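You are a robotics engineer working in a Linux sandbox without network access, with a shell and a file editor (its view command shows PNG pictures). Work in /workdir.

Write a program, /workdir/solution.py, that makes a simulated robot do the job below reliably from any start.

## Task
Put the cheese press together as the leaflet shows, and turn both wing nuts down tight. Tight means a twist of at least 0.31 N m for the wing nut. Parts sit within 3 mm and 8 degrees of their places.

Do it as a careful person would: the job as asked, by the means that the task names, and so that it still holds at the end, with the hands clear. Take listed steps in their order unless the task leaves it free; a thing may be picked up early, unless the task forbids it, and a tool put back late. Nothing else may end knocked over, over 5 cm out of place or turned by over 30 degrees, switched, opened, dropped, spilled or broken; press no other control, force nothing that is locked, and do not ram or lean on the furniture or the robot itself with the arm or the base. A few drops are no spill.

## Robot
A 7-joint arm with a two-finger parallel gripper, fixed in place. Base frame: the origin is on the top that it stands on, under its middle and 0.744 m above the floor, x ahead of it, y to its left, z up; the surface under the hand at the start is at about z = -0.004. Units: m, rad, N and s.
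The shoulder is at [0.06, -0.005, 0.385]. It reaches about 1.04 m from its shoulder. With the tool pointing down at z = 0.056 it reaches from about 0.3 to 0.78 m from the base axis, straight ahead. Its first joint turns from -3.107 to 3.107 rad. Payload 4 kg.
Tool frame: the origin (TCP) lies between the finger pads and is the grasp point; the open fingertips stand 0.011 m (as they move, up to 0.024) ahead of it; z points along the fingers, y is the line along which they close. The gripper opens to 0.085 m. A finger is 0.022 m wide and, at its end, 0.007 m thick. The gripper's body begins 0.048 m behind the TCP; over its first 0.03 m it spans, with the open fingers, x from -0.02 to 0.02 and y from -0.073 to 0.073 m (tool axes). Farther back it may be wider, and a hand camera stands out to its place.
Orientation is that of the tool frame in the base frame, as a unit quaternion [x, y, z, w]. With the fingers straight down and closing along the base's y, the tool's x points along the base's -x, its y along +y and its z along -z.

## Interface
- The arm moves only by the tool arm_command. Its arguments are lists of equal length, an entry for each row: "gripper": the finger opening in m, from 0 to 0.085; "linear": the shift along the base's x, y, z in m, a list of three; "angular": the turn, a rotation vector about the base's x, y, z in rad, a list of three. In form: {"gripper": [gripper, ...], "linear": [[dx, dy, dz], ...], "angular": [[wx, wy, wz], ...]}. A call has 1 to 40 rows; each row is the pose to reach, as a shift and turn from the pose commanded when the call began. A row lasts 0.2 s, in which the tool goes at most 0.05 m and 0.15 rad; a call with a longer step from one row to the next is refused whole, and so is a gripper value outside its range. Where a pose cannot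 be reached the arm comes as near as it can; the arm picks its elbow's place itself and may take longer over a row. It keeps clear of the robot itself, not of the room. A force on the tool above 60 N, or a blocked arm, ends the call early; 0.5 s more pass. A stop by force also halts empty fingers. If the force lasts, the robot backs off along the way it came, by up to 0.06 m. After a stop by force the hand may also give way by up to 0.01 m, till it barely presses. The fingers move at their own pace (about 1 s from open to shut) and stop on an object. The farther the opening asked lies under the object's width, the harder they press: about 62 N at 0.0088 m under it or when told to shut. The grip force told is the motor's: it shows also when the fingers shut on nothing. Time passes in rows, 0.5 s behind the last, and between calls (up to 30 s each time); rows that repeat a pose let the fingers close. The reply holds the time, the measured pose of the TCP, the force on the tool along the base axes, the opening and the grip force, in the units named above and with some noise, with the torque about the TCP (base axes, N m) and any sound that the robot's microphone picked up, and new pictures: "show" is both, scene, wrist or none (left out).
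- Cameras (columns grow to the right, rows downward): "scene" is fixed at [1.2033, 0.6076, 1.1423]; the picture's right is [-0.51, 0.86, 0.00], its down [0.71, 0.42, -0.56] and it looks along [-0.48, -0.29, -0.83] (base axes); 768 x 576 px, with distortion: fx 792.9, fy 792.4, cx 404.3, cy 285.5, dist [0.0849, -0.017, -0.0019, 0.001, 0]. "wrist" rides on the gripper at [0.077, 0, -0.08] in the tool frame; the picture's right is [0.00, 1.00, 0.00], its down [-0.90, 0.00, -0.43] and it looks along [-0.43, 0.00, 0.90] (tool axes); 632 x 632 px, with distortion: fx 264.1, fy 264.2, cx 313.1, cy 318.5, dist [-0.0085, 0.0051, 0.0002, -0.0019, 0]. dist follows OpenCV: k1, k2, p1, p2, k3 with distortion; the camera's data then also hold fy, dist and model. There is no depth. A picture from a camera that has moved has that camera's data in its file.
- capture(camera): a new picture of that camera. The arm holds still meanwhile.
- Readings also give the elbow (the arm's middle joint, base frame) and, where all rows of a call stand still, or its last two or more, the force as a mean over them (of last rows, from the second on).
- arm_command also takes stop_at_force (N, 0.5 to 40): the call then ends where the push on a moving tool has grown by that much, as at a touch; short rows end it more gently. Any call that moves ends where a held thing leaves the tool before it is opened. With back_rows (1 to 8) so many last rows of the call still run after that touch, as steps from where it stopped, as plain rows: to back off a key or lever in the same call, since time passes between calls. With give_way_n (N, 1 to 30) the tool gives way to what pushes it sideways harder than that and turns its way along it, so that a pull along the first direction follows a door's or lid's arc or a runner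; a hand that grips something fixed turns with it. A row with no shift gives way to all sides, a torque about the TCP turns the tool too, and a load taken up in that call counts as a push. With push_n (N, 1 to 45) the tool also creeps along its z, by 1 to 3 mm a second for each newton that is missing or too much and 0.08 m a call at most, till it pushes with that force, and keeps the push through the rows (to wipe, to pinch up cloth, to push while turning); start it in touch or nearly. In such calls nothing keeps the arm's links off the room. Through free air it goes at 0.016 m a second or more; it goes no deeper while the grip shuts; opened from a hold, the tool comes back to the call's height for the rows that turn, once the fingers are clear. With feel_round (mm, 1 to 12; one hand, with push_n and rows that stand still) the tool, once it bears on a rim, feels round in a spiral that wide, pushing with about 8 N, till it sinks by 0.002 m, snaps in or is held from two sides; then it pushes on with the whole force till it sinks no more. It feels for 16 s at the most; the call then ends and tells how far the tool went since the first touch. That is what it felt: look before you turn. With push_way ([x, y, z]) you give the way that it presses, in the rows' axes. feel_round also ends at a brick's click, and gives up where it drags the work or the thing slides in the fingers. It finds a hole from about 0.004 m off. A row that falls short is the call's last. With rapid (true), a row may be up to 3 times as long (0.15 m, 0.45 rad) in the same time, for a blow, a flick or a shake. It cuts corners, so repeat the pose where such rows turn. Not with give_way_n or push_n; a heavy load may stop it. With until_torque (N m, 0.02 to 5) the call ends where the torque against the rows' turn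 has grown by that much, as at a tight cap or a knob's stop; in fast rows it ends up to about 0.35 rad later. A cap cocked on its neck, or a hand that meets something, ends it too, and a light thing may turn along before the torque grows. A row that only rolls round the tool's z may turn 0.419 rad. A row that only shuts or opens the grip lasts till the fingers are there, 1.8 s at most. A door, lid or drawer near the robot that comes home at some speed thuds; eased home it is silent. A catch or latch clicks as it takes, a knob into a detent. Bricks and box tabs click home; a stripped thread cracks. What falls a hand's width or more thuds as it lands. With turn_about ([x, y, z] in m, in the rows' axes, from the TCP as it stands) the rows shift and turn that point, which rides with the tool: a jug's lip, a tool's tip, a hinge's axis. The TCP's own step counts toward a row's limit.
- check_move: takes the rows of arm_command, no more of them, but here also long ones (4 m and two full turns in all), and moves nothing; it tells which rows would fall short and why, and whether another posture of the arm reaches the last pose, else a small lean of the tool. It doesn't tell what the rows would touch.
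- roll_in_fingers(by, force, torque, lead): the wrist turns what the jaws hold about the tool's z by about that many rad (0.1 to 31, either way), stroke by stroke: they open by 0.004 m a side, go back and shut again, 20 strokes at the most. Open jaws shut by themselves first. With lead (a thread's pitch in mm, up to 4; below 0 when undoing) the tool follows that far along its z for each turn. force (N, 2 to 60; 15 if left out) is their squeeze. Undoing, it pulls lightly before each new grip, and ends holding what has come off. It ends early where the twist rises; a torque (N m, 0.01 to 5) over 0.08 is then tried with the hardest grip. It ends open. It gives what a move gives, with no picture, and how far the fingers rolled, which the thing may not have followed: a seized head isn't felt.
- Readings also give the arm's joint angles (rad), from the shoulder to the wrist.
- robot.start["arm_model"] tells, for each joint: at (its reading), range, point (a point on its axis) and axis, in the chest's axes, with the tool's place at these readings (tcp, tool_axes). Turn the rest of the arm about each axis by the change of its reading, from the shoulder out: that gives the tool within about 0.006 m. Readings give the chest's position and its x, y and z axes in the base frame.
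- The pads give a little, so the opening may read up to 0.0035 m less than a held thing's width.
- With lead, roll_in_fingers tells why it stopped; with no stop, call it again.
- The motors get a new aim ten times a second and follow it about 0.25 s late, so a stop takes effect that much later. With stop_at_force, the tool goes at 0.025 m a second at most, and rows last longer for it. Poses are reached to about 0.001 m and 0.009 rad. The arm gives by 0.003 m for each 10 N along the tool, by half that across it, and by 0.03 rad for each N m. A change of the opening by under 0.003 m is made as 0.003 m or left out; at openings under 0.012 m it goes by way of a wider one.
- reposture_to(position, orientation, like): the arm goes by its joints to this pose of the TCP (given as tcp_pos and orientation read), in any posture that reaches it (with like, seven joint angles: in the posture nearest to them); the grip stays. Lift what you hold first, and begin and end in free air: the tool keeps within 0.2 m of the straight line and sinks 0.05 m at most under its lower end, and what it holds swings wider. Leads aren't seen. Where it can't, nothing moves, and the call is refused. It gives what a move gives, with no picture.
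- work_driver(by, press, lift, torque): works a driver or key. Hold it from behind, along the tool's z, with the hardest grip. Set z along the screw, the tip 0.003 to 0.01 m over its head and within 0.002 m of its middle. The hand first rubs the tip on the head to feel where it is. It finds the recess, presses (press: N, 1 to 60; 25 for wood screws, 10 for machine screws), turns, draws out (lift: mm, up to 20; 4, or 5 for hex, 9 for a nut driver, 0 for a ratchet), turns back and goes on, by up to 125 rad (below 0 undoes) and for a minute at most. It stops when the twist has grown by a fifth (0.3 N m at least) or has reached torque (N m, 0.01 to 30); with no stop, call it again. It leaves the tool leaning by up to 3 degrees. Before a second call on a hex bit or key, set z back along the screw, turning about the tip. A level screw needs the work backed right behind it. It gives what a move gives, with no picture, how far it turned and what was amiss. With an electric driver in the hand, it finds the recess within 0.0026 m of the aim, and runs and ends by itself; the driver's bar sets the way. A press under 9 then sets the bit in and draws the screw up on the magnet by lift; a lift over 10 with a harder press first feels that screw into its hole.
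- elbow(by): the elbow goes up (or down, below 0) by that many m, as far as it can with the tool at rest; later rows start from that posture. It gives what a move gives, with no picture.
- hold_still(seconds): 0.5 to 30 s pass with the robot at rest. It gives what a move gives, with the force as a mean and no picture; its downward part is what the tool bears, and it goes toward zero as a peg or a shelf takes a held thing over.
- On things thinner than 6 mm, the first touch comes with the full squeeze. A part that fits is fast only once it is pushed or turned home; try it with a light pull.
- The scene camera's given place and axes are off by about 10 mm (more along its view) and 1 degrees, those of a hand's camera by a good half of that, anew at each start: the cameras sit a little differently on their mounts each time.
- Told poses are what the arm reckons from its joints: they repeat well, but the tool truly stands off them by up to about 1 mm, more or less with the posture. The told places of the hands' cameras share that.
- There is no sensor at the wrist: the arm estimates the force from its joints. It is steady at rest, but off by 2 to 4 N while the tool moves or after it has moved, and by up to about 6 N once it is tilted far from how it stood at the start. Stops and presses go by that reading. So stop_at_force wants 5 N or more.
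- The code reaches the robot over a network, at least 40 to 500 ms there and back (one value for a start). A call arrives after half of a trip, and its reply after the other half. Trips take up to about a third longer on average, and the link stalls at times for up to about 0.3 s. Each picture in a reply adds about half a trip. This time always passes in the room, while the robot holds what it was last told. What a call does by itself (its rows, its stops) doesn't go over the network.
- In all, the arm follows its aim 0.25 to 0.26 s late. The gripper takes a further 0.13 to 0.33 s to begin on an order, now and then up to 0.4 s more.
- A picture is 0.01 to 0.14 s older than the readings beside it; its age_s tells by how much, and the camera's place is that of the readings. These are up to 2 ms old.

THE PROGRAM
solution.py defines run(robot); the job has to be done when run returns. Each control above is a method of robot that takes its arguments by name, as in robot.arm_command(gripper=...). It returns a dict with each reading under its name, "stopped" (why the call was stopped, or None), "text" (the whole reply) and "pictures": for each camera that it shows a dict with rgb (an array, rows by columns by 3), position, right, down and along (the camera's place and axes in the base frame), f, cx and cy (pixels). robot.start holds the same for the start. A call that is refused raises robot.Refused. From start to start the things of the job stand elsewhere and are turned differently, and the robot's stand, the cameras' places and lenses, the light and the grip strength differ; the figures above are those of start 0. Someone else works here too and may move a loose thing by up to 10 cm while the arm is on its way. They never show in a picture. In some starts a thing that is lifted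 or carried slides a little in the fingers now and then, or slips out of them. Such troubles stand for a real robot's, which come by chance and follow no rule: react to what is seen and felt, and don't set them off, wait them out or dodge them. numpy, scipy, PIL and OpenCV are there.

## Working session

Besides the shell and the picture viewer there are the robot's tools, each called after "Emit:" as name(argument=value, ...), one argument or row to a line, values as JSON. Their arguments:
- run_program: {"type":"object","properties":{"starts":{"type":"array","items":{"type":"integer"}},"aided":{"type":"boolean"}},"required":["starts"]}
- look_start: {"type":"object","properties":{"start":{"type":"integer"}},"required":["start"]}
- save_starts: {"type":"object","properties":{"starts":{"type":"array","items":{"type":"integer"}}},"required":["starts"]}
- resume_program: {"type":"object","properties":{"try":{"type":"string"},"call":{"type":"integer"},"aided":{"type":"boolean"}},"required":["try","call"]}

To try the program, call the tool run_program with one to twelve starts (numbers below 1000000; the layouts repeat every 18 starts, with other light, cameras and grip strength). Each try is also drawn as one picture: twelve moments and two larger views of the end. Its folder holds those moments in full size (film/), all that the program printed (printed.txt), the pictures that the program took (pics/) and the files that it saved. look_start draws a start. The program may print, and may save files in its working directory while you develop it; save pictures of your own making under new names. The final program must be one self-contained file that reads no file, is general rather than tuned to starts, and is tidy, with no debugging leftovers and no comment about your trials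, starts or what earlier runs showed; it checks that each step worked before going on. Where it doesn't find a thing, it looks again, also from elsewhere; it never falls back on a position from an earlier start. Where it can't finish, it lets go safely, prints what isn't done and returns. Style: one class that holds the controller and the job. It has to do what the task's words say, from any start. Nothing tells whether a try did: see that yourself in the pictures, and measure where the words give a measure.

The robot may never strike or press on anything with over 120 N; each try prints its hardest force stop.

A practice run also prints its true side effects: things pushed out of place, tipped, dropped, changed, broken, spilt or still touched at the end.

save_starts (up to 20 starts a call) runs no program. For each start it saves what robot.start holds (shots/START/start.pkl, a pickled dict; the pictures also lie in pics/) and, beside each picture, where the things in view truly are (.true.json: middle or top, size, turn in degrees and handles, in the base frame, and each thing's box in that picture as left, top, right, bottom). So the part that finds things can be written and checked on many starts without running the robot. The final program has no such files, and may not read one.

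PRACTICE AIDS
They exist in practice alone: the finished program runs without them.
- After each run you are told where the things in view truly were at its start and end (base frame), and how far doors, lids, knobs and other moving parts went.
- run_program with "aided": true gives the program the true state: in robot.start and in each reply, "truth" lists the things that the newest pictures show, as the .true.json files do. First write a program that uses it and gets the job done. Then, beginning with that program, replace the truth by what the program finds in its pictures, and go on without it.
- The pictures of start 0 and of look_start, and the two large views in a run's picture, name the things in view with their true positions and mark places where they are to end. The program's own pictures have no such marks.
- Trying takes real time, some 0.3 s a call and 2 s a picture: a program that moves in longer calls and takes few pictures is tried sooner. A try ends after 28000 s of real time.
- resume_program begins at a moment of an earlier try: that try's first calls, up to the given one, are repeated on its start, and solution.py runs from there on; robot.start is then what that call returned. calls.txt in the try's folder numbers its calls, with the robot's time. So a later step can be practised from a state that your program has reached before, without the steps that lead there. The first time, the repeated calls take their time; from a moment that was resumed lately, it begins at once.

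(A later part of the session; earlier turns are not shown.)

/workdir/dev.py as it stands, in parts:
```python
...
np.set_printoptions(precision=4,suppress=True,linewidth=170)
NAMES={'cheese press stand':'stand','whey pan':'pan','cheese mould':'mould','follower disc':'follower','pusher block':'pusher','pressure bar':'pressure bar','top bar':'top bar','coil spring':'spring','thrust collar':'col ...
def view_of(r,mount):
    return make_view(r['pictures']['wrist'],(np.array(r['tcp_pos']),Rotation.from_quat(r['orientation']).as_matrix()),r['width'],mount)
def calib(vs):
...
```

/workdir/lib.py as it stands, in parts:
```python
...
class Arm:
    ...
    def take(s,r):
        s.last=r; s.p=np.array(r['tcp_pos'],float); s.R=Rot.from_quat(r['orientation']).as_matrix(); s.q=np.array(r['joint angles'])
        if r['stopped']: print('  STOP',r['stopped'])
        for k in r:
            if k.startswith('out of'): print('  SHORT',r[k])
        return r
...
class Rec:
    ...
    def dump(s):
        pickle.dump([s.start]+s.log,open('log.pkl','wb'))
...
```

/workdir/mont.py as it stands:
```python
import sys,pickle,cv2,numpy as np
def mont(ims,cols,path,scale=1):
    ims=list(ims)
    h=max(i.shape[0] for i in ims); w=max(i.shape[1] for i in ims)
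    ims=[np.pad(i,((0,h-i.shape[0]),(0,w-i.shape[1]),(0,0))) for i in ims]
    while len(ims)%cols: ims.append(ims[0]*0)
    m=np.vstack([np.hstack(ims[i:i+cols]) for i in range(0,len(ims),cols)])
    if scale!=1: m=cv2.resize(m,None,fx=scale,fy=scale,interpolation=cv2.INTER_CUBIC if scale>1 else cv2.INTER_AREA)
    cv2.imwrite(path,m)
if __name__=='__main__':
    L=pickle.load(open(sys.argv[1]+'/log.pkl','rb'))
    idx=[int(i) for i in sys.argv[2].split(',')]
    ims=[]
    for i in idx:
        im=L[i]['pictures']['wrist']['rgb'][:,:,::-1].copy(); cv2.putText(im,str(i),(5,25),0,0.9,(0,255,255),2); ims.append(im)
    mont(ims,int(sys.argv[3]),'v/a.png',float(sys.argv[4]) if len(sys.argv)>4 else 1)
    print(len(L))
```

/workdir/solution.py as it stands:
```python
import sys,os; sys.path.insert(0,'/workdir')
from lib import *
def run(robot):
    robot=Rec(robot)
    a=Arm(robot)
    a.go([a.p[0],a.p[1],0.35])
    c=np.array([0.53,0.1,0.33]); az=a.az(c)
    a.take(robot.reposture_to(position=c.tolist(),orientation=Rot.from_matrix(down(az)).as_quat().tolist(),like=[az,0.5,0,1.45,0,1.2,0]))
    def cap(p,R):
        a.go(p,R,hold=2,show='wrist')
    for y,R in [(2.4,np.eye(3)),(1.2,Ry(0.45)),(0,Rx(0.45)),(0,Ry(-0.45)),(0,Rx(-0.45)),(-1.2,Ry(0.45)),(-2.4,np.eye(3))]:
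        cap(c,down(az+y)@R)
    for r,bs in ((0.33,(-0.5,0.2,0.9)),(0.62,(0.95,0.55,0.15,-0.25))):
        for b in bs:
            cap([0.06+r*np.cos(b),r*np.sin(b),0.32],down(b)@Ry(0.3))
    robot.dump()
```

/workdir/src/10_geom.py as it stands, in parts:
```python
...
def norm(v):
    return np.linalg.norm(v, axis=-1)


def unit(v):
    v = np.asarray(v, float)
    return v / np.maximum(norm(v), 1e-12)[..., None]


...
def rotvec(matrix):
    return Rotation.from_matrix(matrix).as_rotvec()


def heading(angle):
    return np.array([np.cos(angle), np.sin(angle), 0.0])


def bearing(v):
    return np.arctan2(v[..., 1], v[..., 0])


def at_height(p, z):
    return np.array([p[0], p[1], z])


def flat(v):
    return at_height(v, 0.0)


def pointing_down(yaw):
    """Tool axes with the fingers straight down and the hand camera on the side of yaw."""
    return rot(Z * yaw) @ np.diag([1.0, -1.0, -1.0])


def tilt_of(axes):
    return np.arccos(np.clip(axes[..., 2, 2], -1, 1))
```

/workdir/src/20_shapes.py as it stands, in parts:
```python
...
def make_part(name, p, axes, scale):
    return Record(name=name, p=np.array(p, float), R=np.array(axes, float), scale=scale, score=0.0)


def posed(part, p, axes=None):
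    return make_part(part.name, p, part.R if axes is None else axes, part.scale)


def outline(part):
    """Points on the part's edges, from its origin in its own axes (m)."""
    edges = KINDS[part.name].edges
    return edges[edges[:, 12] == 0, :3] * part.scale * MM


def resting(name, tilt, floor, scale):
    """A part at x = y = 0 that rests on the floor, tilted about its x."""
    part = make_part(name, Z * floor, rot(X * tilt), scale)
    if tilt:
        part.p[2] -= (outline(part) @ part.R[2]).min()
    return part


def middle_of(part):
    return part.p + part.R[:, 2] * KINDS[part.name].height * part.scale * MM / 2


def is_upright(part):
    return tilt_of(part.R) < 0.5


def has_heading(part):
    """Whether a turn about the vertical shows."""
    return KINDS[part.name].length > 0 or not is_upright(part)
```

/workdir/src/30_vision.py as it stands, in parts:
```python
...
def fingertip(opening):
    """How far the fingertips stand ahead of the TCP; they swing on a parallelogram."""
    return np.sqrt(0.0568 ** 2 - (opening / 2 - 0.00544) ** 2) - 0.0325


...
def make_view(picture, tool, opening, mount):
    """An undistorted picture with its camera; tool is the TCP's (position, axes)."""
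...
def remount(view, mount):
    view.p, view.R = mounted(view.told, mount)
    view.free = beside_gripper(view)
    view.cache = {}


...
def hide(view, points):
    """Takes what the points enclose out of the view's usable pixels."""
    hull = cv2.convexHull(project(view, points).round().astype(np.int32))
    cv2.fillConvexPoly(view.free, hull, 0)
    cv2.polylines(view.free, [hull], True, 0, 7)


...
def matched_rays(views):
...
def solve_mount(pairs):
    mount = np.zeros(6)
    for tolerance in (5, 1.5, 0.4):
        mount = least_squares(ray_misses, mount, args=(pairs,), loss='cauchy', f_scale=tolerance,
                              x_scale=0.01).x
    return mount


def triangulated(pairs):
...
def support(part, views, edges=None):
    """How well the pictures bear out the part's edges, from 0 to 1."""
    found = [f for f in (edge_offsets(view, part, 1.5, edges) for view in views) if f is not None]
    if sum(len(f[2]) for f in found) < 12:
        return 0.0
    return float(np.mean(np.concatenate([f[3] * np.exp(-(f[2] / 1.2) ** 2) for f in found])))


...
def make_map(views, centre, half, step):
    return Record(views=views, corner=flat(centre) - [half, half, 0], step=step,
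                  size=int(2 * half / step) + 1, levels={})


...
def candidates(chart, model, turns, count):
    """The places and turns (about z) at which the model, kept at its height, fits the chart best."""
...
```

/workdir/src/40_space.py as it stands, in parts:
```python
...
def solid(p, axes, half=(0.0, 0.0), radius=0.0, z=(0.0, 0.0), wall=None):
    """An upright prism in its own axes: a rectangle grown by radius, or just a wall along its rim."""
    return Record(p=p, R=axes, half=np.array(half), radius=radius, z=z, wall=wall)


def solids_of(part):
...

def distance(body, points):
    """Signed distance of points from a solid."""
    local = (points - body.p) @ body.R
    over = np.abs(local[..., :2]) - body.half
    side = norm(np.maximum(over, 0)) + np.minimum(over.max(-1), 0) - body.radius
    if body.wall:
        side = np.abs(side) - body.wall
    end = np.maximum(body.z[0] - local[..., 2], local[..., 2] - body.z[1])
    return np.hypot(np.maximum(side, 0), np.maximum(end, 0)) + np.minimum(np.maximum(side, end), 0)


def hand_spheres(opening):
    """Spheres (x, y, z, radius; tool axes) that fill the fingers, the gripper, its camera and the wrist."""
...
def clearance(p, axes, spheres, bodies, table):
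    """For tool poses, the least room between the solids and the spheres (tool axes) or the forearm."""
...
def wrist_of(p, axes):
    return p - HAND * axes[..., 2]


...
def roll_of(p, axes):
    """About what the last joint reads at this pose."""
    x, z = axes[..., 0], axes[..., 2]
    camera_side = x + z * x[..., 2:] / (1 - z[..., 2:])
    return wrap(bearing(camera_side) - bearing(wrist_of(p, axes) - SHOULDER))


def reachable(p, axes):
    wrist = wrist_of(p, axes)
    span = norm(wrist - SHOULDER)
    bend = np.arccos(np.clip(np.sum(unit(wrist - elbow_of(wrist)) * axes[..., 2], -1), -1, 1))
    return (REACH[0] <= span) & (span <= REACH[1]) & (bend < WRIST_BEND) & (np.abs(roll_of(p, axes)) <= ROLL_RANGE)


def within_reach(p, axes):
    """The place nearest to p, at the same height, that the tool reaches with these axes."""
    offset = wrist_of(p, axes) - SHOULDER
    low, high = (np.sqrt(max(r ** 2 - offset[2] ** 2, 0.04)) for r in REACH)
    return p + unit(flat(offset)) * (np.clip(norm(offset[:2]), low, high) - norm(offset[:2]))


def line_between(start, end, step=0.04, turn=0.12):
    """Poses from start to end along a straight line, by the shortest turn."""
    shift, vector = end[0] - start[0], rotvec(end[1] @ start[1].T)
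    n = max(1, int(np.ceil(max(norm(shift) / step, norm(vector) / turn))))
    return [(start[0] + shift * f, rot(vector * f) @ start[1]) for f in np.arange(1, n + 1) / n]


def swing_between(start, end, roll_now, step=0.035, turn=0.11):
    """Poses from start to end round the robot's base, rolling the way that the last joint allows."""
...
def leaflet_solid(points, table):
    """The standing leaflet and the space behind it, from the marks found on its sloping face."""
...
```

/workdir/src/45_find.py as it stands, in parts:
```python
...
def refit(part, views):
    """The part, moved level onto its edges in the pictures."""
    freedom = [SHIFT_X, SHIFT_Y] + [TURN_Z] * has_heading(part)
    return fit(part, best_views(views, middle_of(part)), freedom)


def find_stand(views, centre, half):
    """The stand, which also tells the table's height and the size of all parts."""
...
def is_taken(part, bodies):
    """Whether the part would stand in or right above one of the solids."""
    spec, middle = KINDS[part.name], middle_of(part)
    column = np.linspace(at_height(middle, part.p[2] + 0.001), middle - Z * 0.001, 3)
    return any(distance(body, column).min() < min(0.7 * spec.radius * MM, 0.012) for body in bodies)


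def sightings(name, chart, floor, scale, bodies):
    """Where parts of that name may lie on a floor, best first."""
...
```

```bash
cd /workdir && cat > src/47_grips.py <<'E'


# ---------------------------------------------------------------------------------------------
# Ways to hold a part.  A hold is the tool's pose in the part's axes, with the fingers' openings.
# ---------------------------------------------------------------------------------------------

def grip(width, touch, tips=0.0, out=0.0, play=0.007, squeeze=0.01):
    """In mm at unit scale: the width held, the height of the touch, that of the fingertips (0: down
    to what the part lies on) and, for a pinched wall, its distance from the axis.  In m: the open
    fingers' play on each side and how far under the width they are told to shut."""
    return Record(width=width, touch=touch, tips=tips, out=out, play=play, squeeze=squeeze)


GRIPS = {
    'pan': grip(2.3, 15, 10.5, out=59.35),
    'mould': grip(2.3, 58, 46, out=46.15),
    'follower': grip(28.4, 41, 30),
    'pusher': grip(43.6, 62, 50),
    'pressure bar': grip(32.3, 10),
    'top bar': grip(24.6, 6),
    'spring': grip(17.4, 25, 16, squeeze=0.006),
    'nut': grip(44, 17, 5, play=0.005),
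    'collar': grip(22.6, 5.5),
}
RIGHTING_LEAN = np.radians(40)      # how far the hand can lean to its camera's side near the table


def tool_pose(p, axes, hold):
    """The tool's pose, or poses, for a part at p and axes that is held in this way."""
    return p + axes @ hold.p, axes @ hold.R


def part_pose(p, axes, hold):
    """The held part's position and axes for a pose of the tool."""
    part_axes = axes @ hold.R.T
    return p - part_axes @ hold.p, part_axes


def taken_at(hold, part, p, axes):
    """The same grip, with the tool at p and axes."""
    return Record(**{**vars(hold), 'p': (p - part.p) @ part.R, 'R': part.R.T @ axes})


def make_hold(part, floor, touch, axes):
    """The hold in which the pads, with these tool axes, cover the point of touch as well as may be."""
    spec, k = GRIPS[part.name], part.scale * MM
    width, low = spec.width * k, not (spec.tips and is_upright(part))
    spare = 0.0005 if not is_upright(part) or abs(axes[2, 1]) > 0.01 else 0.0015
    lowest = floor + spare if low else part.p[2] + spec.tips * k
    height = touch[2] - lowest - (width / 2 + 0.007) * abs(axes[2, 1])
    margin = min(0.011, 0.5 * max(height, 0.002) / max(abs(axes[2, 0]), 1e-6))
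    depth = min((height - margin * abs(axes[2, 0])) / -axes[2, 2], 0.014)
    p = touch + axes[:, 2] * (depth - fingertip(width)) + axes[:, 0] * np.sign(axes[2, 0]) * (0.011 - margin)
    hold = Record(width=width, open=width + 2 * spec.play, shut=max(width - spec.squeeze, 0.0),
                  above_floor=spare if low and depth < 0.014 else None)
    return taken_at(hold, part, p, axes)


def either_way(*values):
    return [0] + [sign * value for value in values for sign in (1, -1)]


def righting_tilt(hold):
    """The tilt that is left when a part in this hold is set down as upright as the hand allows."""
    lean = np.arctan2(hold.R[1, 2], -hold.R[2, 2])
    return np.clip(lean, -RIGHTING_LEAN, RIGHTING_LEAN) - lean


def holds(part, floor):
    """All ways to take the part.  A direct one serves to fit it or, if it lies on its side, to stand
    it up; the others only serve to bring it to a better place."""
    spec, k = GRIPS[part.name], part.scale * MM
    is_bar, is_nut, upright = part.name.endswith('bar'), part.name == 'nut', is_upright(part)
    yaws = np.arange(0, 2 * np.pi, np.pi / 12)
    if has_heading(part):
        yaws = bearing(part.R[:, 0]) + np.array([0, np.pi]) + (0 if is_bar else np.pi / 2)
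    leans = either_way(8, 16, 24, 32) if upright else either_way(15, 30, 50, 58, 65)
    skews = either_way(4, 9, 14) if has_heading(part) else [0]
    shifts = either_way(40, 75) if is_bar else {spec.out, -spec.out}
    found = []
    for yaw, lean, skew, shift in itertools.product(yaws, np.radians(leans), np.radians(skews), shifts):
        down = pointing_down(yaw)
        touch = part.p + k * (part.R[:, 2] * spec.touch + down[:, 0 if is_bar else 1] * shift)
        hold = make_hold(part, floor, touch, down @ rot(Y * lean) @ rot(X * skew))
        hold.direct = not (skew or is_bar and shift or is_nut and upright and lean)
        hold.cost = 2 * abs(lean) + 6 * abs(skew) + 0.008 * abs(shift) * is_bar
        if not upright:
            left = abs(righting_tilt(hold))
            hold.direct &= left < (0.55 if is_nut else 0.05)
            hold.cost = 3 * left if hold.direct else hold.cost
        hold.cost += 0 if hold.direct else 2.5
        found.append(hold)
    return found
E
cat > src/50_press.py <<'E'


# ---------------------------------------------------------------------------------------------
# The job
# ---------------------------------------------------------------------------------------------

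STEPS = [('pan', 0), ('mould', 0), ('follower', 0), ('pusher', 0), ('pressure bar', 0),
         ('spring', 1), ('spring', -1), ('top bar', 0), ('collar', 1), ('collar', -1), ('nut', 1), ('nut', -1)]
HOME = np.array([0.53, 0.1, 0.33])
WORK_AREA = (np.array([0.5, 0.1, 0.0]), 0.55)
WIDE_OPEN = 0.085
LIKELY, SURE = 0.3, 0.42        # edge support at which a part is worth a closer look, or taken as seen
TOUCH = 7                       # N
FEELING_ROUND = [heading(2 * np.pi * i / n + n) * radius
                 for radius, n in ((0, 1), (0.0013, 6), (0.0026, 10), (0.004, 14)) for i in range(n)]


class CheesePress:
    """Finds the parts with the hand camera and fits them in the leaflet's order.
    A step that goes wrong raises RuntimeError and is tried again from a fresh look."""

    def __init__(self, robot):
        self.robot = robot
        self.opening = WIDE_OPEN
        self.mount = np.zeros(6)
        self.scenery = [solid(flat(SHOULDER), np.eye(3), radius=0.06, z=(0, 0.42)),
                        solid(np.array([0.0, 0.08, 0.0]), np.eye(3), (0.15, 0.18), z=(0, 0.1))]
        self.stand = self.table = self.free_area = None
        self.loose, self.fitted = [], []
        self.held = self.hold = None
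        self.note(robot.start)

    # ----- the arm -----

    def note(self, reply):
        self.p, self.R = np.array(reply['tcp_pos']), Rotation.from_quat(reply['orientation']).as_matrix()
        self.width, self.joints = reply['width'], reply['joint angles']
        self.reply = reply

    def follow(self, poses, **options):
        """Runs the tool through the poses; tells whether it got to the last without a stop."""
        for first in range(0, len(poses), 24):
            rows = poses[first:first + 24]
            self.note(self.robot.arm_command(gripper=[float(self.opening)] * len(rows),
                                             linear=[(p - self.p).tolist() for p, _ in rows],
                                             angular=[rotvec(axes @ self.R.T).tolist() for _, axes in rows],
                                             **options))
            if self.held and not self.is_gripping(self.hold):
                name, self.held = self.held.name, None
                raise RuntimeError(f'the {name} slipped out of the fingers')
            if any(key.startswith('out of reach') for key in self.reply):
                raise RuntimeError('the arm fell short')
            if self.reply['stopped']:
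                return False
        return True

    def is_gripping(self, hold):
        return max(hold.width - 0.0042, hold.shut + 0.0012) < self.width < hold.width + 0.005

    def move(self, p, axes=None, step=0.025):
        """A straight move through free air."""
        if not self.follow(line_between((self.p, self.R), (p, self.R if axes is None else axes), step)):
            raise RuntimeError('the hand met something')

    def settle(self, p, axes):
        self.move(p, axes)
        for _ in range(3):
            if norm(self.p - p) > 0.0004 or norm(rotvec(self.R @ axes.T)) > 0.004:
                self.move(p, axes)

    def feel(self, p, axes, step=0.003, force=TOUCH):
        """A slow straight move that ends at a touch; tells whether there was one."""
        return not self.follow(line_between((self.p, self.R), (p, axes), step), stop_at_force=force)

    def set_fingers(self, opening):
        self.opening = opening
        self.follow([(self.p, self.R)] * 3)

    def rise_to(self, z):
        if z > self.p[2]:
            self.move(within_reach(at_height(self.p, z), self.R))

    def travel(self, p, axes):
        """Up, round the base and down, as high as the things in the way ask for."""
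        spheres, bodies = self.spheres(self.width if self.held else WIDE_OPEN, self.held, self.hold), self.bodies()
        lowest = max(self.p[2], p[2])
        for z in np.arange(lowest, max(lowest, 0.45) + 0.01, 0.02):
            up, over = ((within_reach(at_height(q, z), a), a) for q, a in ((self.p, self.R), (p, axes)))
            swing = [up] + swing_between(up, over, self.joints[6])
            if clearance(*map(np.array, zip(*swing)), spheres, bodies, self.table).min() > 0.022:
                break
        poses = line_between((self.p, self.R), up) + swing + [over] + line_between(over, (p, axes))
        if not self.follow(poses):
            raise RuntimeError('the hand met something')

    def go_home(self):
        """To the high pose from which the work is seen, with the elbow up and the wrist untwisted."""
        self.rise_to(HOME[2] + 0.04)
        out = float(bearing(HOME - SHOULDER))
        self.note(self.robot.reposture_to(position=HOME.tolist(), like=[out, 0.5, 0, 1.45, 0, 1.2, 0],
                                          orientation=Rotation.from_matrix(pointing_down(out)).as_quat().tolist()))

    # ----- what is where -----

    def seat_of(self, name, side):
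        k = self.stand.scale * MM
        return make_part(name, self.stand.p + self.stand.R @ [side * ROD_SPAN * k, 0, KINDS[name].seat * k],
                         self.stand.R, self.stand.scale)

    def bodies(self, but=None):
        parts = [self.stand] + [self.seat_of(*step) for step in self.fitted] + self.loose
        return self.scenery + [body for part in parts if part is not but for body in solids_of(part)]

    def floors(self):
        """Where parts may lie other than on the table: (height, centre, radius)."""
        k = self.stand.scale * MM
        return [(pan.p[2] + PAN_FLOOR * k, pan.p, 45 * k) for pan in self.loose if pan.name == 'pan']

    def floor_at(self, p):
        return max([z for z, centre, radius in self.floors() if norm(flat(p - centre)) < radius] + [self.table])

    def look(self):
        view = make_view(self.robot.capture(camera='wrist')['pictures']['wrist'], (self.p, self.R), self.width,
                         self.mount)
        return view

    def look_round(self):
        """Pictures of the whole work area."""
        views = []
        for distance_out, sides in ((0.33, (-0.5, 0.2, 0.9)), (0.62, (0.95, 0.55, 0.15, -0.25))):
            for side in sides:
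                goal = at_height(SHOULDER + heading(side) * distance_out, HOME[2]), pointing_down(side) @ rot(Y * 0.3)
                self.follow(swing_between((self.p, self.R), goal, self.joints[6]) + [goal])
                views.append(self.look())
        return views

    def get_bearings(self):
        """Calibrates the hand camera, then finds the stand, the leaflet and the loose parts."""
        self.go_home()
        views = []
        for roll, tilt in ((2.4, 0 * X), (1.2, Y), (0, X), (0, -Y), (0, -X), (-1.2, Y), (-2.4, 0 * X)):
            goal = HOME, pointing_down(bearing(HOME - SHOULDER) + roll) @ rot(0.45 * tilt)
            self.follow(swing_between((self.p, self.R), goal, self.joints[6]) + [goal])
            views.append(self.look())
        views += self.look_round()
        pairs = matched_rays(views)
        self.mount = solve_mount(pairs)
        for view in views:
            remount(view, self.mount)
        self.stand = find_stand(views, *WORK_AREA)
        if self.stand.score < SURE:
            raise RuntimeError('the stand is not in sight')
        self.table = self.stand.p[2]
        leaflet = leaflet_solid(triangulated(pairs), self.table)
        self.scenery += [leaflet] if leaflet else []
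        self.update(views, *WORK_AREA, LIKELY)
        footprints = [part.p + outline(part) @ part.R.T for part in self.loose + [self.stand] if part.score > SURE]
        self.free_area = cv2.convexHull(np.vstack(footprints + [SHOULDER])[:, :2].astype(np.float32))

    def update(self, views, centre, half, least):
        """Brings the loose parts within a square up to date.  One that isn't seen is kept, with no score."""
        chart = make_map(views, centre, half, 0.002)
        before, self.loose = self.loose, []
        for name in KINDS:
            wanted = sum(step[0] == name and step not in self.fitted for step in STEPS)
            unseen = []
            for part in (part for part in before if part.name == name):
                seen = refit(part, views) if np.abs(flat(part.p - centre)).max() < half else None
                if seen and seen.score < SURE:
                    unseen.append(posed(part, part.p))
                else:
                    self.loose.append(seen or part)
            if len(self.named(name)) < wanted:
                found = [part for floor in {self.table, *(floor[0] for floor in self.floors())}
                         for part in sightings(name, chart, floor, self.stand.scale, self.bodies())
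                         if part.score > least and self.floor_at(part.p) == floor]
                for part in sorted(found, key=lambda part: -part.score):
                    if len(self.named(name)) < wanted and not is_taken(part, self.bodies()):
                        self.loose.append(part)
                        unseen = sorted(unseen, key=lambda old: norm(old.p - part.p))[1:]
            self.loose += unseen[:max(0, wanted - len(self.named(name)))]

    def named(self, name):
        return [part for part in self.loose if part.name == name]

    def inspect(self, point, least_back=0.12):
        """Two pictures of a place from close by and different sides."""
        self.opening = WIDE_OPEN
        out = bearing(point - SHOULDER)
        lean = np.interp(norm(flat(point - SHOULDER)), (0.15, 0.35, 0.62, 0.9), (-0.45, 0, 0, 0.6))
        views = []
        for roll in np.array([0.8, -0.8]) * np.copysign(1, self.joints[6]):
            axes = rot(np.cross(heading(out), Z) * lean) @ pointing_down(out + roll)
            for back in np.arange(least_back, 0.4, 0.02):
                p = within_reach(point - axes[:, 2] * back, axes)
                if clearance(p, axes, hand_spheres(WIDE_OPEN), self.bodies(), self.table)[0] > 0.03:
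                    break
            self.travel(p, axes)
            views.append(self.look())
        return views

    def find(self, name, near):
        """The loose part of that name that is nearest to a place, as seen from close by."""
        for _ in range(3):
            for _ in range(3):
                hints = [part for part in self.named(name) if part.score]
                if not hints:
                    break
                centre = middle_of(min(hints, key=lambda part: norm(part.p - near)))
                views = self.inspect(centre, 0.17 if name.endswith('bar') else 0.12)
                self.update(views, centre, 0.13, SURE)
                for part in self.named(name):
                    if part.score > SURE and norm(flat(middle_of(part) - centre)) < 0.015:
                        return part, views
            self.survey()
        raise RuntimeError(f'the {name} is not in sight')

    def survey(self):
        self.opening = WIDE_OPEN
        self.go_home()
        views = self.look_round()
        self.check_stand(views)
        self.update(views, *WORK_AREA, LIKELY)

    def check_stand(self, views):
        """Follows the stand, should it have been shifted."""
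        seen = fit(self.stand, views, ON_TABLE)
        if seen.score < LIKELY:
            guesses = candidates(make_map(views, self.stand.p, 0.15, 0.003), self.stand, np.arange(-0.8, 0.8, 0.03), 4)
            seen = max([seen] + [fit(guess, views, ON_TABLE) for guess in guesses], key=lambda stand: stand.score)
        if seen.score < LIKELY:
            raise RuntimeError('the stand is not in sight')
        self.stand = seen

    # ----- planning -----

    @staticmethod
    def spheres(opening, part=None, hold=None):
        """What may hit something, in the tool's axes: the hand and the part in it."""
        spheres = hand_spheres(opening)
        spheres[spheres[:, 3] > 0.015, 3] += 0.006
        if part is None:
            return spheres
        points = (outline(part)[::2] - hold.p) @ hold.R
        return np.vstack([spheres, np.column_stack([points, np.zeros(len(points))])])

    def effort(self, p, axes, spheres, bodies):
        """How awkward each of the tool's poses is; infinite where it is out of reach or has no room."""
        effort = np.full(len(p), np.inf)
        good = reachable(p, axes)
        if good.any():
            p, axes = p[good], axes[good]
            room = np.clip(clearance(p, axes, spheres, bodies, self.table), 1e-6, 0.04)
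            span = norm(wrist_of(p, axes) - SHOULDER)
            strain = np.maximum(0, np.maximum(span - REACH[1], REACH[0] - span) + 0.03)
            twist = roll_of(p, axes) ** 2 * (0.05 + 0.5 * tilt_of(-axes) ** 2)
            effort[good] = np.where(room > 0.0015, 0.008 / room + 18 * strain + twist, np.inf)
        return effort

    def ranked_holds(self, part):
        ways = holds(part, self.floor_at(part.p))
        p, axes = map(np.array, zip(*(tool_pose(part.p, part.R, hold) for hold in ways)))
        spheres, bodies = self.spheres(ways[0].open), self.bodies(but=part)
        costs = np.max([self.effort(p - axes[..., 2] * back, axes, spheres, bodies) for back in (0, 0.025, 0.05)], 0)
        costs += [hold.cost for hold in ways]
        return [(costs[i], ways[i]) for i in np.argsort(costs) if np.isfinite(costs[i])]

    def best_turn(self, seat, hold):
        """The turn about the vertical in which the part is best put on its seat, and the effort."""
        turns = np.arange(0, 2 * np.pi, np.pi if seat.name.endswith('bar') else np.pi / 12)
        p, axes = tool_pose(seat.p, rot(np.outer(turns, Z)) @ seat.R, hold)
        spheres, bodies = self.spheres(hold.open), self.bodies()
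        above = (ROD_TOP - KINDS[seat.name].seat) * seat.scale * MM + 0.03
        costs = np.max([self.effort(p + Z * up, axes, spheres, bodies) for up in (0.004, above)], 0)
        if seat.name == 'nut':
            costs -= 2 * roll_of(p, axes)
        return turns[np.argmin(costs)], costs.min()

    def best_spot(self, part, hold, tilt):
        """Where to set the part down, at that tilt, so that it is easy to take again."""
        rest = resting(part.name, tilt, self.table, part.scale)
        again = rest if abs(tilt) > 1 else resting(part.name, 0, self.table, part.scale)
        next_hold = min(holds(again, self.table), key=lambda way: way.cost + 0.01 * abs(way.R[2, 2] + 1))
        spots = np.array([(x, y, 0) for x in np.arange(0.1, 0.8, 0.025) for y in np.arange(-0.4, 0.7, 0.025)
                          if cv2.pointPolygonTest(self.free_area, (x, y), True) > -0.02])
        bodies = self.bodies(but=part)
        room = np.min([distance(body, spots + Z * (self.table + 0.01)) for body in bodies], 0)
        spots, room = spots[room > 0.03], room[room > 0.03]
        turns = rot(np.outer(np.arange(0, 2 * np.pi, np.pi / 8), Z))
        spots, turns = np.repeat(spots, len(turns), 0), np.tile(turns, (len(spots), 1, 1))
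        costs = 1.5 * norm(flat(spots - part.p)) + 0.03 / np.repeat(np.minimum(room, 0.08), 16)
        for pose, way, spheres in ((rest, hold, self.spheres(hold.open, part, hold)),
                                   (again, next_hold, self.spheres(next_hold.open))):
            good = np.isfinite(costs)
            costs[good] += self.effort(*tool_pose(spots[good] + pose.p, turns[good] @ pose.R, way), spheres, bodies)
        if not np.isfinite(costs).any():
            raise RuntimeError(f'there is no free spot for the {part.name}')
        best = np.argmin(costs)
        return posed(part, spots[best] + rest.p, turns[best] @ rest.R)

    # ----- handling -----

    def pick_up(self, part, hold, views):
        self.opening = hold.open
        p, axes = tool_pose(part.p, part.R, hold)
        self.travel(p - axes[:, 2] * 0.05, axes)
        view = self.look()
        seen = refit(part, views + [view])
        if support(seen, [view]) < LIKELY or norm(seen.p - part.p) > 0.004:
            raise RuntimeError(f'the {part.name} is no longer where it was')
        p, axes = tool_pose(seen.p, seen.R, hold)
        self.settle(p - axes[:, 2] * 0.03, axes)
        if hold.above_floor is None:
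            if self.feel(p, axes) and norm(self.p - p) > 0.003:
                raise RuntimeError(f'the fingers met something beside the {part.name}')
        else:
            advance = (fingertip(hold.width) - fingertip(hold.open)) * -axes[2, 2]
            self.feel(p, axes)
            self.feel(p - Z * (advance + 0.005), axes, step=0.0015)
            if self.p[2] > p[2] + 0.003:
                raise RuntimeError(f'the fingers met something beside the {part.name}')
            p = at_height(p, self.p[2] + advance + hold.above_floor)
        self.settle(p, axes)
        self.set_fingers(hold.shut)
        if not self.is_gripping(hold):
            raise RuntimeError(f'the fingers missed the {part.name}')
        self.loose.remove(part)
        centred = seen.p + self.R[:, 1] * np.dot(self.p - p, self.R[:, 1])
        self.held, self.hold = seen, taken_at(hold, posed(seen, centred), self.p, self.R)
        self.grip_view = self.look()
        self.move(within_reach(self.p + Z * 0.02, self.R), step=0.008)

    def in_hand(self):
        return posed(self.held, *part_pose(self.p, self.R, self.hold))

    def let_go(self):
        self.held = None
        self.set_fingers(self.hold.open)

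    def set_down(self, spot):
        p, axes = tool_pose(spot.p, spot.R, self.hold)
        self.travel(p + Z * 0.03, axes)
        self.feel(p - Z * 0.012, axes, step=0.002)
        self.let_go()
        spot.score = SURE
        self.loose.append(spot)
        self.rise_to(self.p[2] + 0.06)

    def aim(self, name, side, turn):
        """The tool's pose for the held part on its seat, after a look at both."""
        view = self.look()
        part = self.in_hand()
        hide(view, part.p + outline(part) @ part.R.T)
        self.check_stand([view])
        seat = self.seat_of(name, side)
        return tool_pose(seat.p, rot(Z * turn) @ seat.R, self.hold)

    def lower(self, p, axes, tolerance):
        """Lowers the held part till the tool is at p, feeling round where it catches."""
        for shift in FEELING_ROUND:
            self.settle(at_height(p + shift, self.p[2]), axes)
            for _ in range(2):
                if not self.feel(p + shift - Z * 0.008, axes, step=0.002):
                    raise RuntimeError(f'nothing bears the {self.held.name}')
                if self.p[2] < p[2] + tolerance:
                    return
            self.move(self.p + Z * 0.003)
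        raise RuntimeError(f"the {self.held.name} doesn't go in")

    def insert(self, name, side, turn):
        spec, k = KINDS[name], self.stand.scale * MM
        seat = self.seat_of(name, side)
        p, axes = tool_pose(seat.p, rot(Z * turn) @ seat.R, self.hold)
        self.travel(p + Z * ((ROD_TOP - spec.seat) * k + 0.03), axes)
        p, axes = self.aim(name, side, turn)
        entry = Z * ((spec.entry - spec.seat) * k + 0.008)
        self.settle(at_height(p, self.p[2]), axes)
        if self.feel(p + entry, axes, step=0.005, force=10):
            raise RuntimeError(f'the {name} met something on its way down')
        p, axes = self.aim(name, side, turn)
        if name == 'nut':
            self.start_nut(side, p, axes)
        else:
            self.lower(p, axes, 0.002)
        self.let_go()
        self.fitted.append((name, side))
        self.rise_to(self.table + ROD_TOP * k + 0.06)

    def start_nut(self, side, p, axes):
        raise KeyboardInterrupt

    def fit_part(self, name, side):
        """Takes a part of that name, by way of a free spot if need be, and puts it on its seat."""
        near = self.seat_of(name, side).p
        for _ in range(6):
            part, views = self.find(name, near)
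            hold, turn = self.choose(part, self.seat_of(name, side))
            if turn is not None:
                self.pick_up(part, hold, views)
                self.insert(name, side, turn)
                return
            near = self.shift(part, hold, views).p
        raise RuntimeError(f'the {name} cannot be brought into a good grip')

    def choose(self, part, seat):
        """The best hold and, if that one brings the part straight to its seat, its turn there."""
        best = (np.inf, None, None)
        for cost, hold in self.ranked_holds(part):
            if cost > best[0]:
                break
            turn, more = self.best_turn(seat, hold) if hold.direct and is_upright(part) else (None, 1.0)
            if cost + more < best[0]:
                best = (cost + more, hold, turn)
        if best[1] is None:
            raise RuntimeError(f'there is no way to take the {part.name}')
        return best[1:]

    def shift(self, part, hold, views):
        """Moves a part to a free spot, and stands it up if the hold allows."""
        tilt = 0 if is_upright(part) else righting_tilt(hold) if hold.direct else tilt_of(part.R)
        spot = self.best_spot(part, hold, tilt)
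        self.pick_up(part, hold, views)
        self.set_down(spot)
        return spot

    def empty_pan(self):
        """Takes out whatever lies in the pan."""
        for _ in range(4):
            pan, _ = self.find('pan', self.stand.p)
            inside = [part for part in self.loose if part.p[2] > self.table + 0.002 and self.floor_at(part.p) > self.table
                      and part is not pan]
            if not inside:
                return
            part, views = self.find(inside[0].name, pan.p)
            self.shift(part, self.ranked_holds(part)[0][1], views)
        raise RuntimeError('the pan cannot be emptied')

    def assemble(self):
        if self.stand is None:
            self.get_bearings()
        for name, side in STEPS:
            if (name, side) not in self.fitted:
                if name == 'pan':
                    self.empty_pan()
                self.fit_part(name, side)


def run(robot):
    CheesePress(robot).assemble()
E
cat > devtail.py <<'E'


# ===== development only =====
import pickle, time, sys, os, traceback, functools
np.set_printoptions(precision=4, suppress=True, linewidth=200)
NAMES={'cheese press stand':'stand','whey pan':'pan','cheese mould':'mould','follower disc':'follower','pusher block':'pusher','pressure bar':'pressure bar','top bar':'top bar','coil spring':'spring','thrust collar':'collar','wing nut':'nut','cheese press leaflet':'leaflet'}
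STD=['stopped','text','time','tcp_pos','orientation','contact_force','mean force','torque','width','grip_force','joint angles','elbow',"joints allow a turn about the tool's z of",'chest position','chest axes','truth','pictures','taken']
class Spy:
    def __init__(s, robot):
        s._r=robot; s.start=robot.start; s.Refused=robot.Refused; s.n=0; s.truth=robot.start.get('truth',[]); s.calls=open('dev_calls.txt','w'); s.views=[]; s.t=0
    def __getattr__(s, name):
        f=getattr(s._r, name)
        def g(**k):
            s.n+=1
            try: r=f(**k)
            except s.Refused as e:
                say('REFUSED', name, e); raise
            if r.get('pictures'): s.truth=r.get('truth',[])
            extra={a:b for a,b in r.items() if a not in STD and not a.startswith('stopped in')}
            opt={a:b for a,b in k.items() if a not in ('gripper','linear','angular')}
            s.t=r.get('time',s.t)
            if 'tcp_pos' in r:
                print(s.n,name,len(k.get('gripper',[])),opt,'t',r['time'],r['tcp_pos'],'F',r.get('mean force',r['contact_force']),'T',r['torque'],'w',r['width'],r['grip_force'],'q',np.round(r['joint angles'],2),(r['stopped'] or '')[:70],extra or '',file=s.calls,flush=True)
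            if extra and name=='arm_command' and (list(extra)!=['heard'] or True) and not opt.get('push_n'): say('   !',str(extra)[:250])
            if r['stopped'] and 'as much as was asked' not in r['stopped'] and not opt.get('until_torque'): say('   ! STOP',r['stopped'][:200])
            return r
        return g
SPY=None
def say(*a): print('[%d]'%SPY.n,*a,flush=True)
def desc(p): return '%s %s yaw %.0f tilt %.0f sc %.2f'%(p.name,np.round(middle_of(p)*1000,1),np.degrees(bearing(p.R[:,0])),np.degrees(tilt_of(p.R)),p.score)
def vs_truth(p):
    T=[o for o in SPY.truth if NAMES[o['name']]==p.name]
    if not T: return ''
    o=min(T,key=lambda o:norm(middle_of(p)-o['centre'])); return '(err %s tilt %s)'%(np.round((middle_of(p)-o['centre'])*1000,1),o['tilt'])
def hook(name, before=None, after=None):
    f=getattr(CheesePress,name)
    @functools.wraps(f)
    def g(self,*a,**k):
        if before: before(self,*a,**k)
        r=f(self,*a,**k)
        if after: after(self,r,*a,**k)
        return r
    setattr(CheesePress,name,g)
def state(s): return {k:v for k,v in vars(s).items() if k not in ('robot','reply','grip_view')}
def checkpoint(s,*a,**k):
    pickle.dump(state(s),open('ck_%d.pkl'%(SPY.n+BASE_CALL),'wb'))
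def keep(s,v):
    who=[f.name for f in traceback.extract_stack() if f.name not in ('g','keep')][-1]
    cv2.imwrite('v%04d.png'%SPY.n,v.rgb[:,:,::-1])
    SPY.views.append(dict(n=SPY.n,who=who,K=v.K,told=v.told,tool=v.tool,opening=v.opening,mount=s.mount,truth=SPY.truth,held=s.held,hold=s.hold,stand=s.stand,loose=list(s.loose),fitted=list(s.fitted)))
def hold_desc(h,part):
    a=part.R@h.R; return 'direct %s lean %.0f skew %.0f yaw %.0f p %s'%(h.direct,np.degrees(np.arcsin(a[2,0])),np.degrees(np.arcsin(a[2,1])),np.degrees(bearing(a[:,0])),np.round(h.p*1000,1))
hook('look',after=keep)
hook('get_bearings',after=lambda s,r:say('mount',np.round(s.mount*1000,1),'table %.4f scale %.3f'%(s.table,s.stand.scale),desc(s.stand),'leaflet',len(s.scenery)>2,'scores',[(p.name[:3],round(p.score,2)) for p in s.loose]))
hook('find',after=lambda s,r,*a:say('found',desc(r[0]),vs_truth(r[0])))
hook('survey',before=lambda s:say('SURVEY'),after=lambda s,r:say('   ',[desc(p) for p in s.loose]))
hook('pick_up',before=lambda s,part,hold,v:say('  pick',hold_desc(hold,part)),after=lambda s,r,part,hold,v:say('  held w %.1f (%.1f) hold %s q %s'%(s.width*1000,hold.width*1000,np.round(s.hold.p*1000,1),np.round(s.joints,2))))
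hook('set_down',before=lambda s,spot:say('  set down',desc(spot)))
hook('aim',after=lambda s,r,*a:say('  aim',np.round(r[0]*1000,1),'stand',np.round(s.stand.p[:2]*1000,1),'%.2f deg sc %.2f'%(np.degrees(bearing(s.stand.R[:,0])),s.stand.score),'q',np.round(s.joints,2)))
hook('lower',after=lambda s,r,p,*a:say('  lowered: off',np.round((s.p-p)*1000,1)))
hook('fit_part',before=lambda s,*a:(say('=====',a,'t',SPY.t),checkpoint(s)))
BASE_CALL=0; RESUME=None
exec(open('/workdir/devopts.py').read())
def run(robot):
    global SPY
    SPY=Spy(robot); job=CheesePress(SPY); t=time.time()
    if RESUME:
        vars(job).update(pickle.load(open(RESUME,'rb'))); job.note(robot.start)
    try: main(job)
    except KeyboardInterrupt: checkpoint(job); say('halted')
    finally:
        pickle.dump(SPY.views,open('views.pkl','wb')); say('end t',SPY.t,'real %.0f'%(time.time()-t))
E
cat > devopts.py <<'E'
def main(job): job.assemble()
E
cat > build.sh <<'E'
#!/bin/bash
cd /workdir
if [ "$1" = final ]; then cat src/*.py > solution.py; else cat src/*.py devtail.py > solution.py; fi
python3 -m py_compile solution.py && wc -l solution.py
E
chmod +x build.sh; ./build.sh
cat > t5.py <<'E'
# offline planning check from the true layouts
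from dev import *
class Fake:
    def __init__(s,S): s.start=S
def world(n):
    S=pickle.load(open(f'shots/{n}/start.pkl','rb')); job=CheesePress(Fake(S))
    T=json.load(open(f'shots/{n}/pics/000_scene.true.json'))['things']
    st=[o for o in T if 'stand' in o['name']][0]; sc=st['size'][0]/0.237; tz=st['foot_top_z'][0]; job.table=tz
    for o in T:
        nm=NAMES[o['name']]; R=rot(Z*np.radians(o['yaw']))
        if nm=='leaflet':
            u=R[:,0]; n_=R[:,1]*np.sign(R[:,1]@(np.array(st['centre'])-o['centre'])); nn=n_*np.sin(np.pi/3)+Z*0.5; al=unit(np.cross(Z,nn))
            job.scenery.append(solid(np.array(o['centre'])+n_*0.02,np.column_stack([al,np.cross(nn,al),nn]),(0.22,0.17),z=(-0.15,0.002))); continue
        p=resting(nm,np.radians(o['tilt']),tz if nm!='collar' or o['foot_top_z'][0]<tz+0.002 else tz+PAN_FLOOR*sc*MM,sc); p.R=R@p.R; p.p+=flat(np.array(o['centre'])-middle_of(p)); p.score=0.6
        if nm=='stand': job.stand=p
        else: job.loose.append(p)
    job.free_area=cv2.convexHull(np.vstack([q.p+outline(q)@q.R.T for q in job.loose+[job.stand]]+[SHOULDER])[:,:2].astype(np.float32))
    return job
def hd(h,part):
    a=part.R@h.R; p=part.p+part.R@h.p; return 'L%.0f S%.0f r%.1f'%(np.degrees(np.arcsin(a[2,0])),np.degrees(np.arcsin(a[2,1])),roll_of(p,a))
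def shift(job,part,hold):
    tilt=0 if is_upright(part) else righting_tilt(hold) if hold.direct else tilt_of(part.R)
    spot=job.best_spot(part,hold,tilt); job.loose.remove(part)
    if abs(tilt)<1: spot=posed(spot,at_height(spot.p,job.table),rot(Z*bearing(spot.R[:,0])))
    job.loose.append(spot); return spot,'%s->%s t%.0f; '%(hd(hold,part),np.round(spot.p[:2],2),np.degrees(tilt))
if __name__=='__main__':
  for n in map(int,sys.argv[1:]):
    job=world(n); t=time.time(); c=[p for p in job.loose if p.name=='collar' and p.p[2]>job.table+0.002][0]
    out=['collar '+shift(job,c,job.ranked_holds(c)[0][1])[1]]
    for name,side in STEPS:
        part=min(job.named(name),key=lambda p:norm(p.p-job.seat_of(name,side).p)); s=name[:5]+' '
        try:
            for i in range(5):
                hold,turn=job.choose(part,job.seat_of(name,side))
                if turn is not None: break
                part,x=shift(job,part,hold); s+=x
            s+=hd(hold,part)+' c%.1f/%.1f'%([c for c,h in job.ranked_holds(part) if np.allclose(h.p,hold.p) and np.allclose(h.R,hold.R)][0],job.best_turn(job.seat_of(name,side),hold)[1])
        except RuntimeError as e: s+='FAIL '+str(e)
        job.loose.remove(part); job.fitted.append((name,side)); out.append(s)
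    print(n,'%.0fs'%(time.time()-t),' | '.join(out))
E
python3 t5.py 10 0 7
```

```text
1320 solution.pyTraceback (most recent call last):
  File "/workdir/t5.py", line 29, in <module>
    out=['collar '+shift(job,c,job.ranked_holds(c)[0][1])[1]]
                   ~~~~~^^^^^^^^^^^^^^^^^^^^^^^^^^^^^^^^^
  File "/workdir/t5.py", line 23, in shift
    spot=job.best_spot(part,hold,tilt); job.loose.remove(part)
  File "/workdir/src/50_press.py", line 291, in best_spot
    costs = 1.5 * norm(flat(spots - part.p)) + 0.03 / np.repeat(np.minimum(room, 0.08), 16)
                       ~~~~^^^^^^^^^^^^^^^^
  File "/workdir/src/10_geom.py", line 51, in flat
    return at_height(v, 0.0)
  File "/workdir/src/10_geom.py", line 47, in at_height
    return np.array([p[0], p[1], z])
           ~~~~~~~~^^^^^^^^^^^^^^^^^
ValueError: setting an array element with a sequence. The requested array has an inhomogeneous shape after 1 dimensions. The detected shape was (3,) + inhomogeneous part.
```

```bash
cd /workdir && python3 - <<'E'
s=open('src/10_geom.py').read()
s=s.replace("    return at_height(v, 0.0)","    return v * np.array([1.0, 1.0, 0.0])")
open('src/10_geom.py','w').write(s)
s=open('src/50_press.py').read()
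s=s.replace("        self.loose.remove(part)\n","        self.loose = [other for other in self.loose if other is not part]\n")
open('src/50_press.py','w').write(s)
s=open('t5.py').read()
s=s.replace("job.loose.remove(part)","job.loose=[o for o in job.loose if o is not part]")
open('t5.py','w').write(s)
E
python3 t5.py 10 0 7
```

```text
10 8s collar L0 S0 r0.6->[0.47 0.15] t0;  | pan L0 S0 r-0.0 c0.2/0.7 | mould L0 S0 r-0.1 c0.2/0.3 | follo L0 S0 r-0.7 c0.3/0.7 | pushe L0 S0 r-0.1 c0.2/0.9 | press L0 S9 r1.6->[0.65 0.08] t0; L0 S0 r-1.3 c0.3/1.0 | sprin L0 S0 r0.3 c0.3/0.9 | sprin L8 S0 r0.1 c0.5/0.7 | top b L0 S0 r0.2 c0.5/0.2 | colla L0 S0 r1.2 c0.3/0.8 | colla L8 S0 r-0.1 c0.5/0.8 | nut L0 S0 r-1.3 c0.3/-4.6 | nut L-0 S0 r0.3->[0.75 0.05] t119; L65 S-0 r-0.8->[0.6  0.08] t14; L0 S0 r1.0 c0.3/-4.5
0 6s collar L0 S0 r0.3->[0.65 0.28] t0;  | pan L0 S0 r-0.0 c0.2/0.7 | mould L0 S0 r-0.0 c0.2/0.3 | follo L8 S0 r-0.8 c0.6/0.8 | pushe L16 S0 r0.1 c0.8/0.9 | press L16 S13 r1.3->[0.62 0.35] t0; L0 S0 r-0.9 c0.2/1.0 | sprin L0 S0 r-0.5 c0.2/0.7 | sprin L8 S0 r-0.1 c0.6/0.7 | top b L0 S0 r-0.2 c0.5/0.2 | colla L0 S0 r0.1 c0.2/0.8 | colla L0 S0 r1.5 c0.5/0.8 | nut L0 S4 r1.2->[0.7  0.23] t0; L0 S0 r-1.5 c0.3/-4.3 | nut L0 S0 r1.4 c0.3/-4.2
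7 7s collar L0 S0 r-1.1->[ 0.37 -0.2 ] t0;  | pan L0 S0 r-0.1 c0.2/0.7 | mould L0 S0 r0.1 c0.2/0.2 | follo L0 S0 r-0.0 c0.2/0.7 | pushe L-8 S0 r-0.1 c0.5/0.8 | press L0 S0 r0.0 c0.2/1.0 | sprin L0 S0 r-0.4 c0.3/0.7 | sprin L-16 S0 r0.1 c0.9/0.7 | top b L0 S0 r1.9 c0.4/0.2 | colla L0 S0 r0.3 c0.3/0.8 | colla L-16 S0 r-0.1 c0.8/0.7 | nut L58 S-0 r-1.1->[0.47 0.05] t21; L0 S0 r-0.1 c0.2/-4.4 | nut L0 S0 r0.5 c0.2/-4.6
```

```bash
cd /workdir && python3 - <<'E'
s=open('src/40_space.py').read()
s=s.replace('''def distance(body, points):
    """Signed distance of points from a solid."""''','''def distance(body, points, filled=False):
    """Signed distance of points from a solid."""''').replace("    if body.wall:\n","    if body.wall and not filled:\n")
open('src/40_space.py','w').write(s)
s=open('src/50_press.py').read()
s=s.replace("distance(body, spots + Z * (self.table + 0.01)) for","distance(body, spots + Z * (self.table + 0.01), filled=True) for")
open('src/50_press.py','w').write(s)
E
(python3 t5.py 1 2 3 4 5 6 8 > o1.txt &  python3 t5.py 9 11 12 13 14 15 17 > o2.txt; wait); cat o1.txt o2.txt | sed 's/ S-\?0//g; s/L-\?0 //g; s/ t0//g' | sed -E 's/ \| [a-z ]{3,6} r-?[0-9.]+ c0\.[0-9]\/(0\.[0-9]|1\.0|-4\.[0-9])//g'; ./build.sh
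```

```text
1 8s collar r0.3->[0.67 0.2 ];  | press S14 r1.5->[0.67 0.08]; r-0.9 c0.2/1.0 | top b L8 r0.3 c0.5/0.2 | colla L8 r-0.1 c0.5/0.7 | nut r1.1->[0.72 0.18] t119; L65 r0.9->[0.6 0.2] t14; r1.2 c0.3/-4.6
2 9s collar r-0.1->[0.3  0.25];  | nut L-15 r0.8->[0.47 0.4 ] t119; L65 r0.0->[0.4  0.33] t14; r0.0 c0.2/-4.3
3 8s collar r0.3->[ 0.4  -0.07];  | press S4 r1.6->[ 0.65 -0.02]; r0.4 c0.2/1.0 | nut r-1.5->[0.72 0.15] t119; L65 r-1.0->[0.6  0.08] t14; r1.0 c0.4/-4.4
4 7s collar r0.5->[0.42 0.5 ];  | press S9 r1.4->[0.45 0.38]; r-1.6 c0.3/1.0 | sprin r0.4 c0.3/1.1 | top b L8 r0.6 c0.5/0.2
5 6s collar r-0.4->[ 0.35 -0.1 ];  | press S9 r1.5->[0.7 0.1]; r0.2 c0.2/1.0 | top b L16 r0.2 c0.9/0.2
6 7s collar r0.6->[0.45 0.08];  | pushe L8 r0.1 c0.5/0.8 | press L8 S9 r1.2->[0.65 0.35]; r0.2 c0.2/1.0 | top b L8 r0.1 c0.5/0.2 | colla L8 r-0.1 c0.5/0.8 | nut r1.1->[0.72 0.2 ] t119; L65 r0.2->[0.62 0.18] t14; r1.3 c0.3/-4.3
8 9s collar r0.5->[0.67 0.28];  | press S-9 r-1.5->[0.6 0.1]; r-1.4 c0.3/1.0 | sprin L8 r0.1 c0.5/0.7 | top b L8 r0.3 c0.5/0.2 | nut r-1.3->[0.67 0.15] t119; L58 r0.9->[0.6  0.08] t21; r1.0 c0.3/-4.3 | nut L65 r-1.0->[0.6 0.2] t14; r1.2 c0.3/-4.6
9 8s collar r0.8->[0.65 0.08];  | sprin L-8 r-0.4 c0.6/0.7 | top b L16 r0.5 c0.8/0.7 | colla L-8 r-0.1 c0.5/0.8 | nut r-0.8->[0.65 0.08] t119; L65 r0.5->[0.52 0.03] t14; r-0.1 c0.2/-4.0
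11 7s collar r0.4->[0.72 0.15];  | press S14 r1.4->[ 0.67 -0.05]; r0.1 c0.2/1.0 | sprin L8 r-1.0 c0.6/0.8 | sprin L8 r-0.1 c0.8/0.7 | top b L16 r0.1 c0.8/0.2 | colla L8 r0.2 c0.5/0.8 | nut r-1.6->[ 0.6  -0.12] t119; L65 r0.5->[ 0.5  -0.12] t14; r-0.1 c0.2/-4.2
12 8s collar r0.3->[0.7  0.25];  | press S14 r1.4->[0.67 0.03]; r-0.0 c0.2/1.0 | colla L16 r0.1 c0.8/0.7 | nut r1.5->[0.72 0.2 ] t119; L65 r-0.5->[0.6  0.08] t14; r1.0 c0.3/-4.5
13 8s collar r-0.8->[ 0.47 -0.07];  | press S9 r1.4->[0.67 0.23]; r0.0 c0.2/1.0 | sprin L-8 r2.0 c0.7/0.7 | sprin L8 r0.0 c0.5/0.7 | nut r0.2->[0.72 0.18] t119; L65 r-1.0->[0.57 0.1 ] t14; r-1.0 c0.3/-4.4
14 8s collar r0.3->[0.7 0.2];  | press S-9 r-1.5->[0.6  0.05]; r1.5 c0.3/1.0 | sprin L8 r-0.9 c0.6/0.7 | top b L8 r0.1 c0.5/0.2 | nut r0.2->[ 0.65 -0.05] t119; L65 r0.2->[ 0.62 -0.02] t14; r-1.1 c0.3/-4.5
15 8s collar r0.6->[ 0.42 -0.1 ];  | press S14 r1.5->[0.6 0.1]; r1.4 c0.3/1.0 | sprin L8 r0.0 c0.5/0.7 | nut r1.2->[0.75 0.08] t119; L65 r-0.8->[ 0.52 -0.07] t14; r-0.2 c0.2/-4.3
17 6s collar r0.7->[0.45 0.13];  | press L8 S-9 r-1.2->[0.42 0.43]; r1.1 c0.3/1.0 | top b L8 r0.1 c0.8/0.2
1320 solution.py
```

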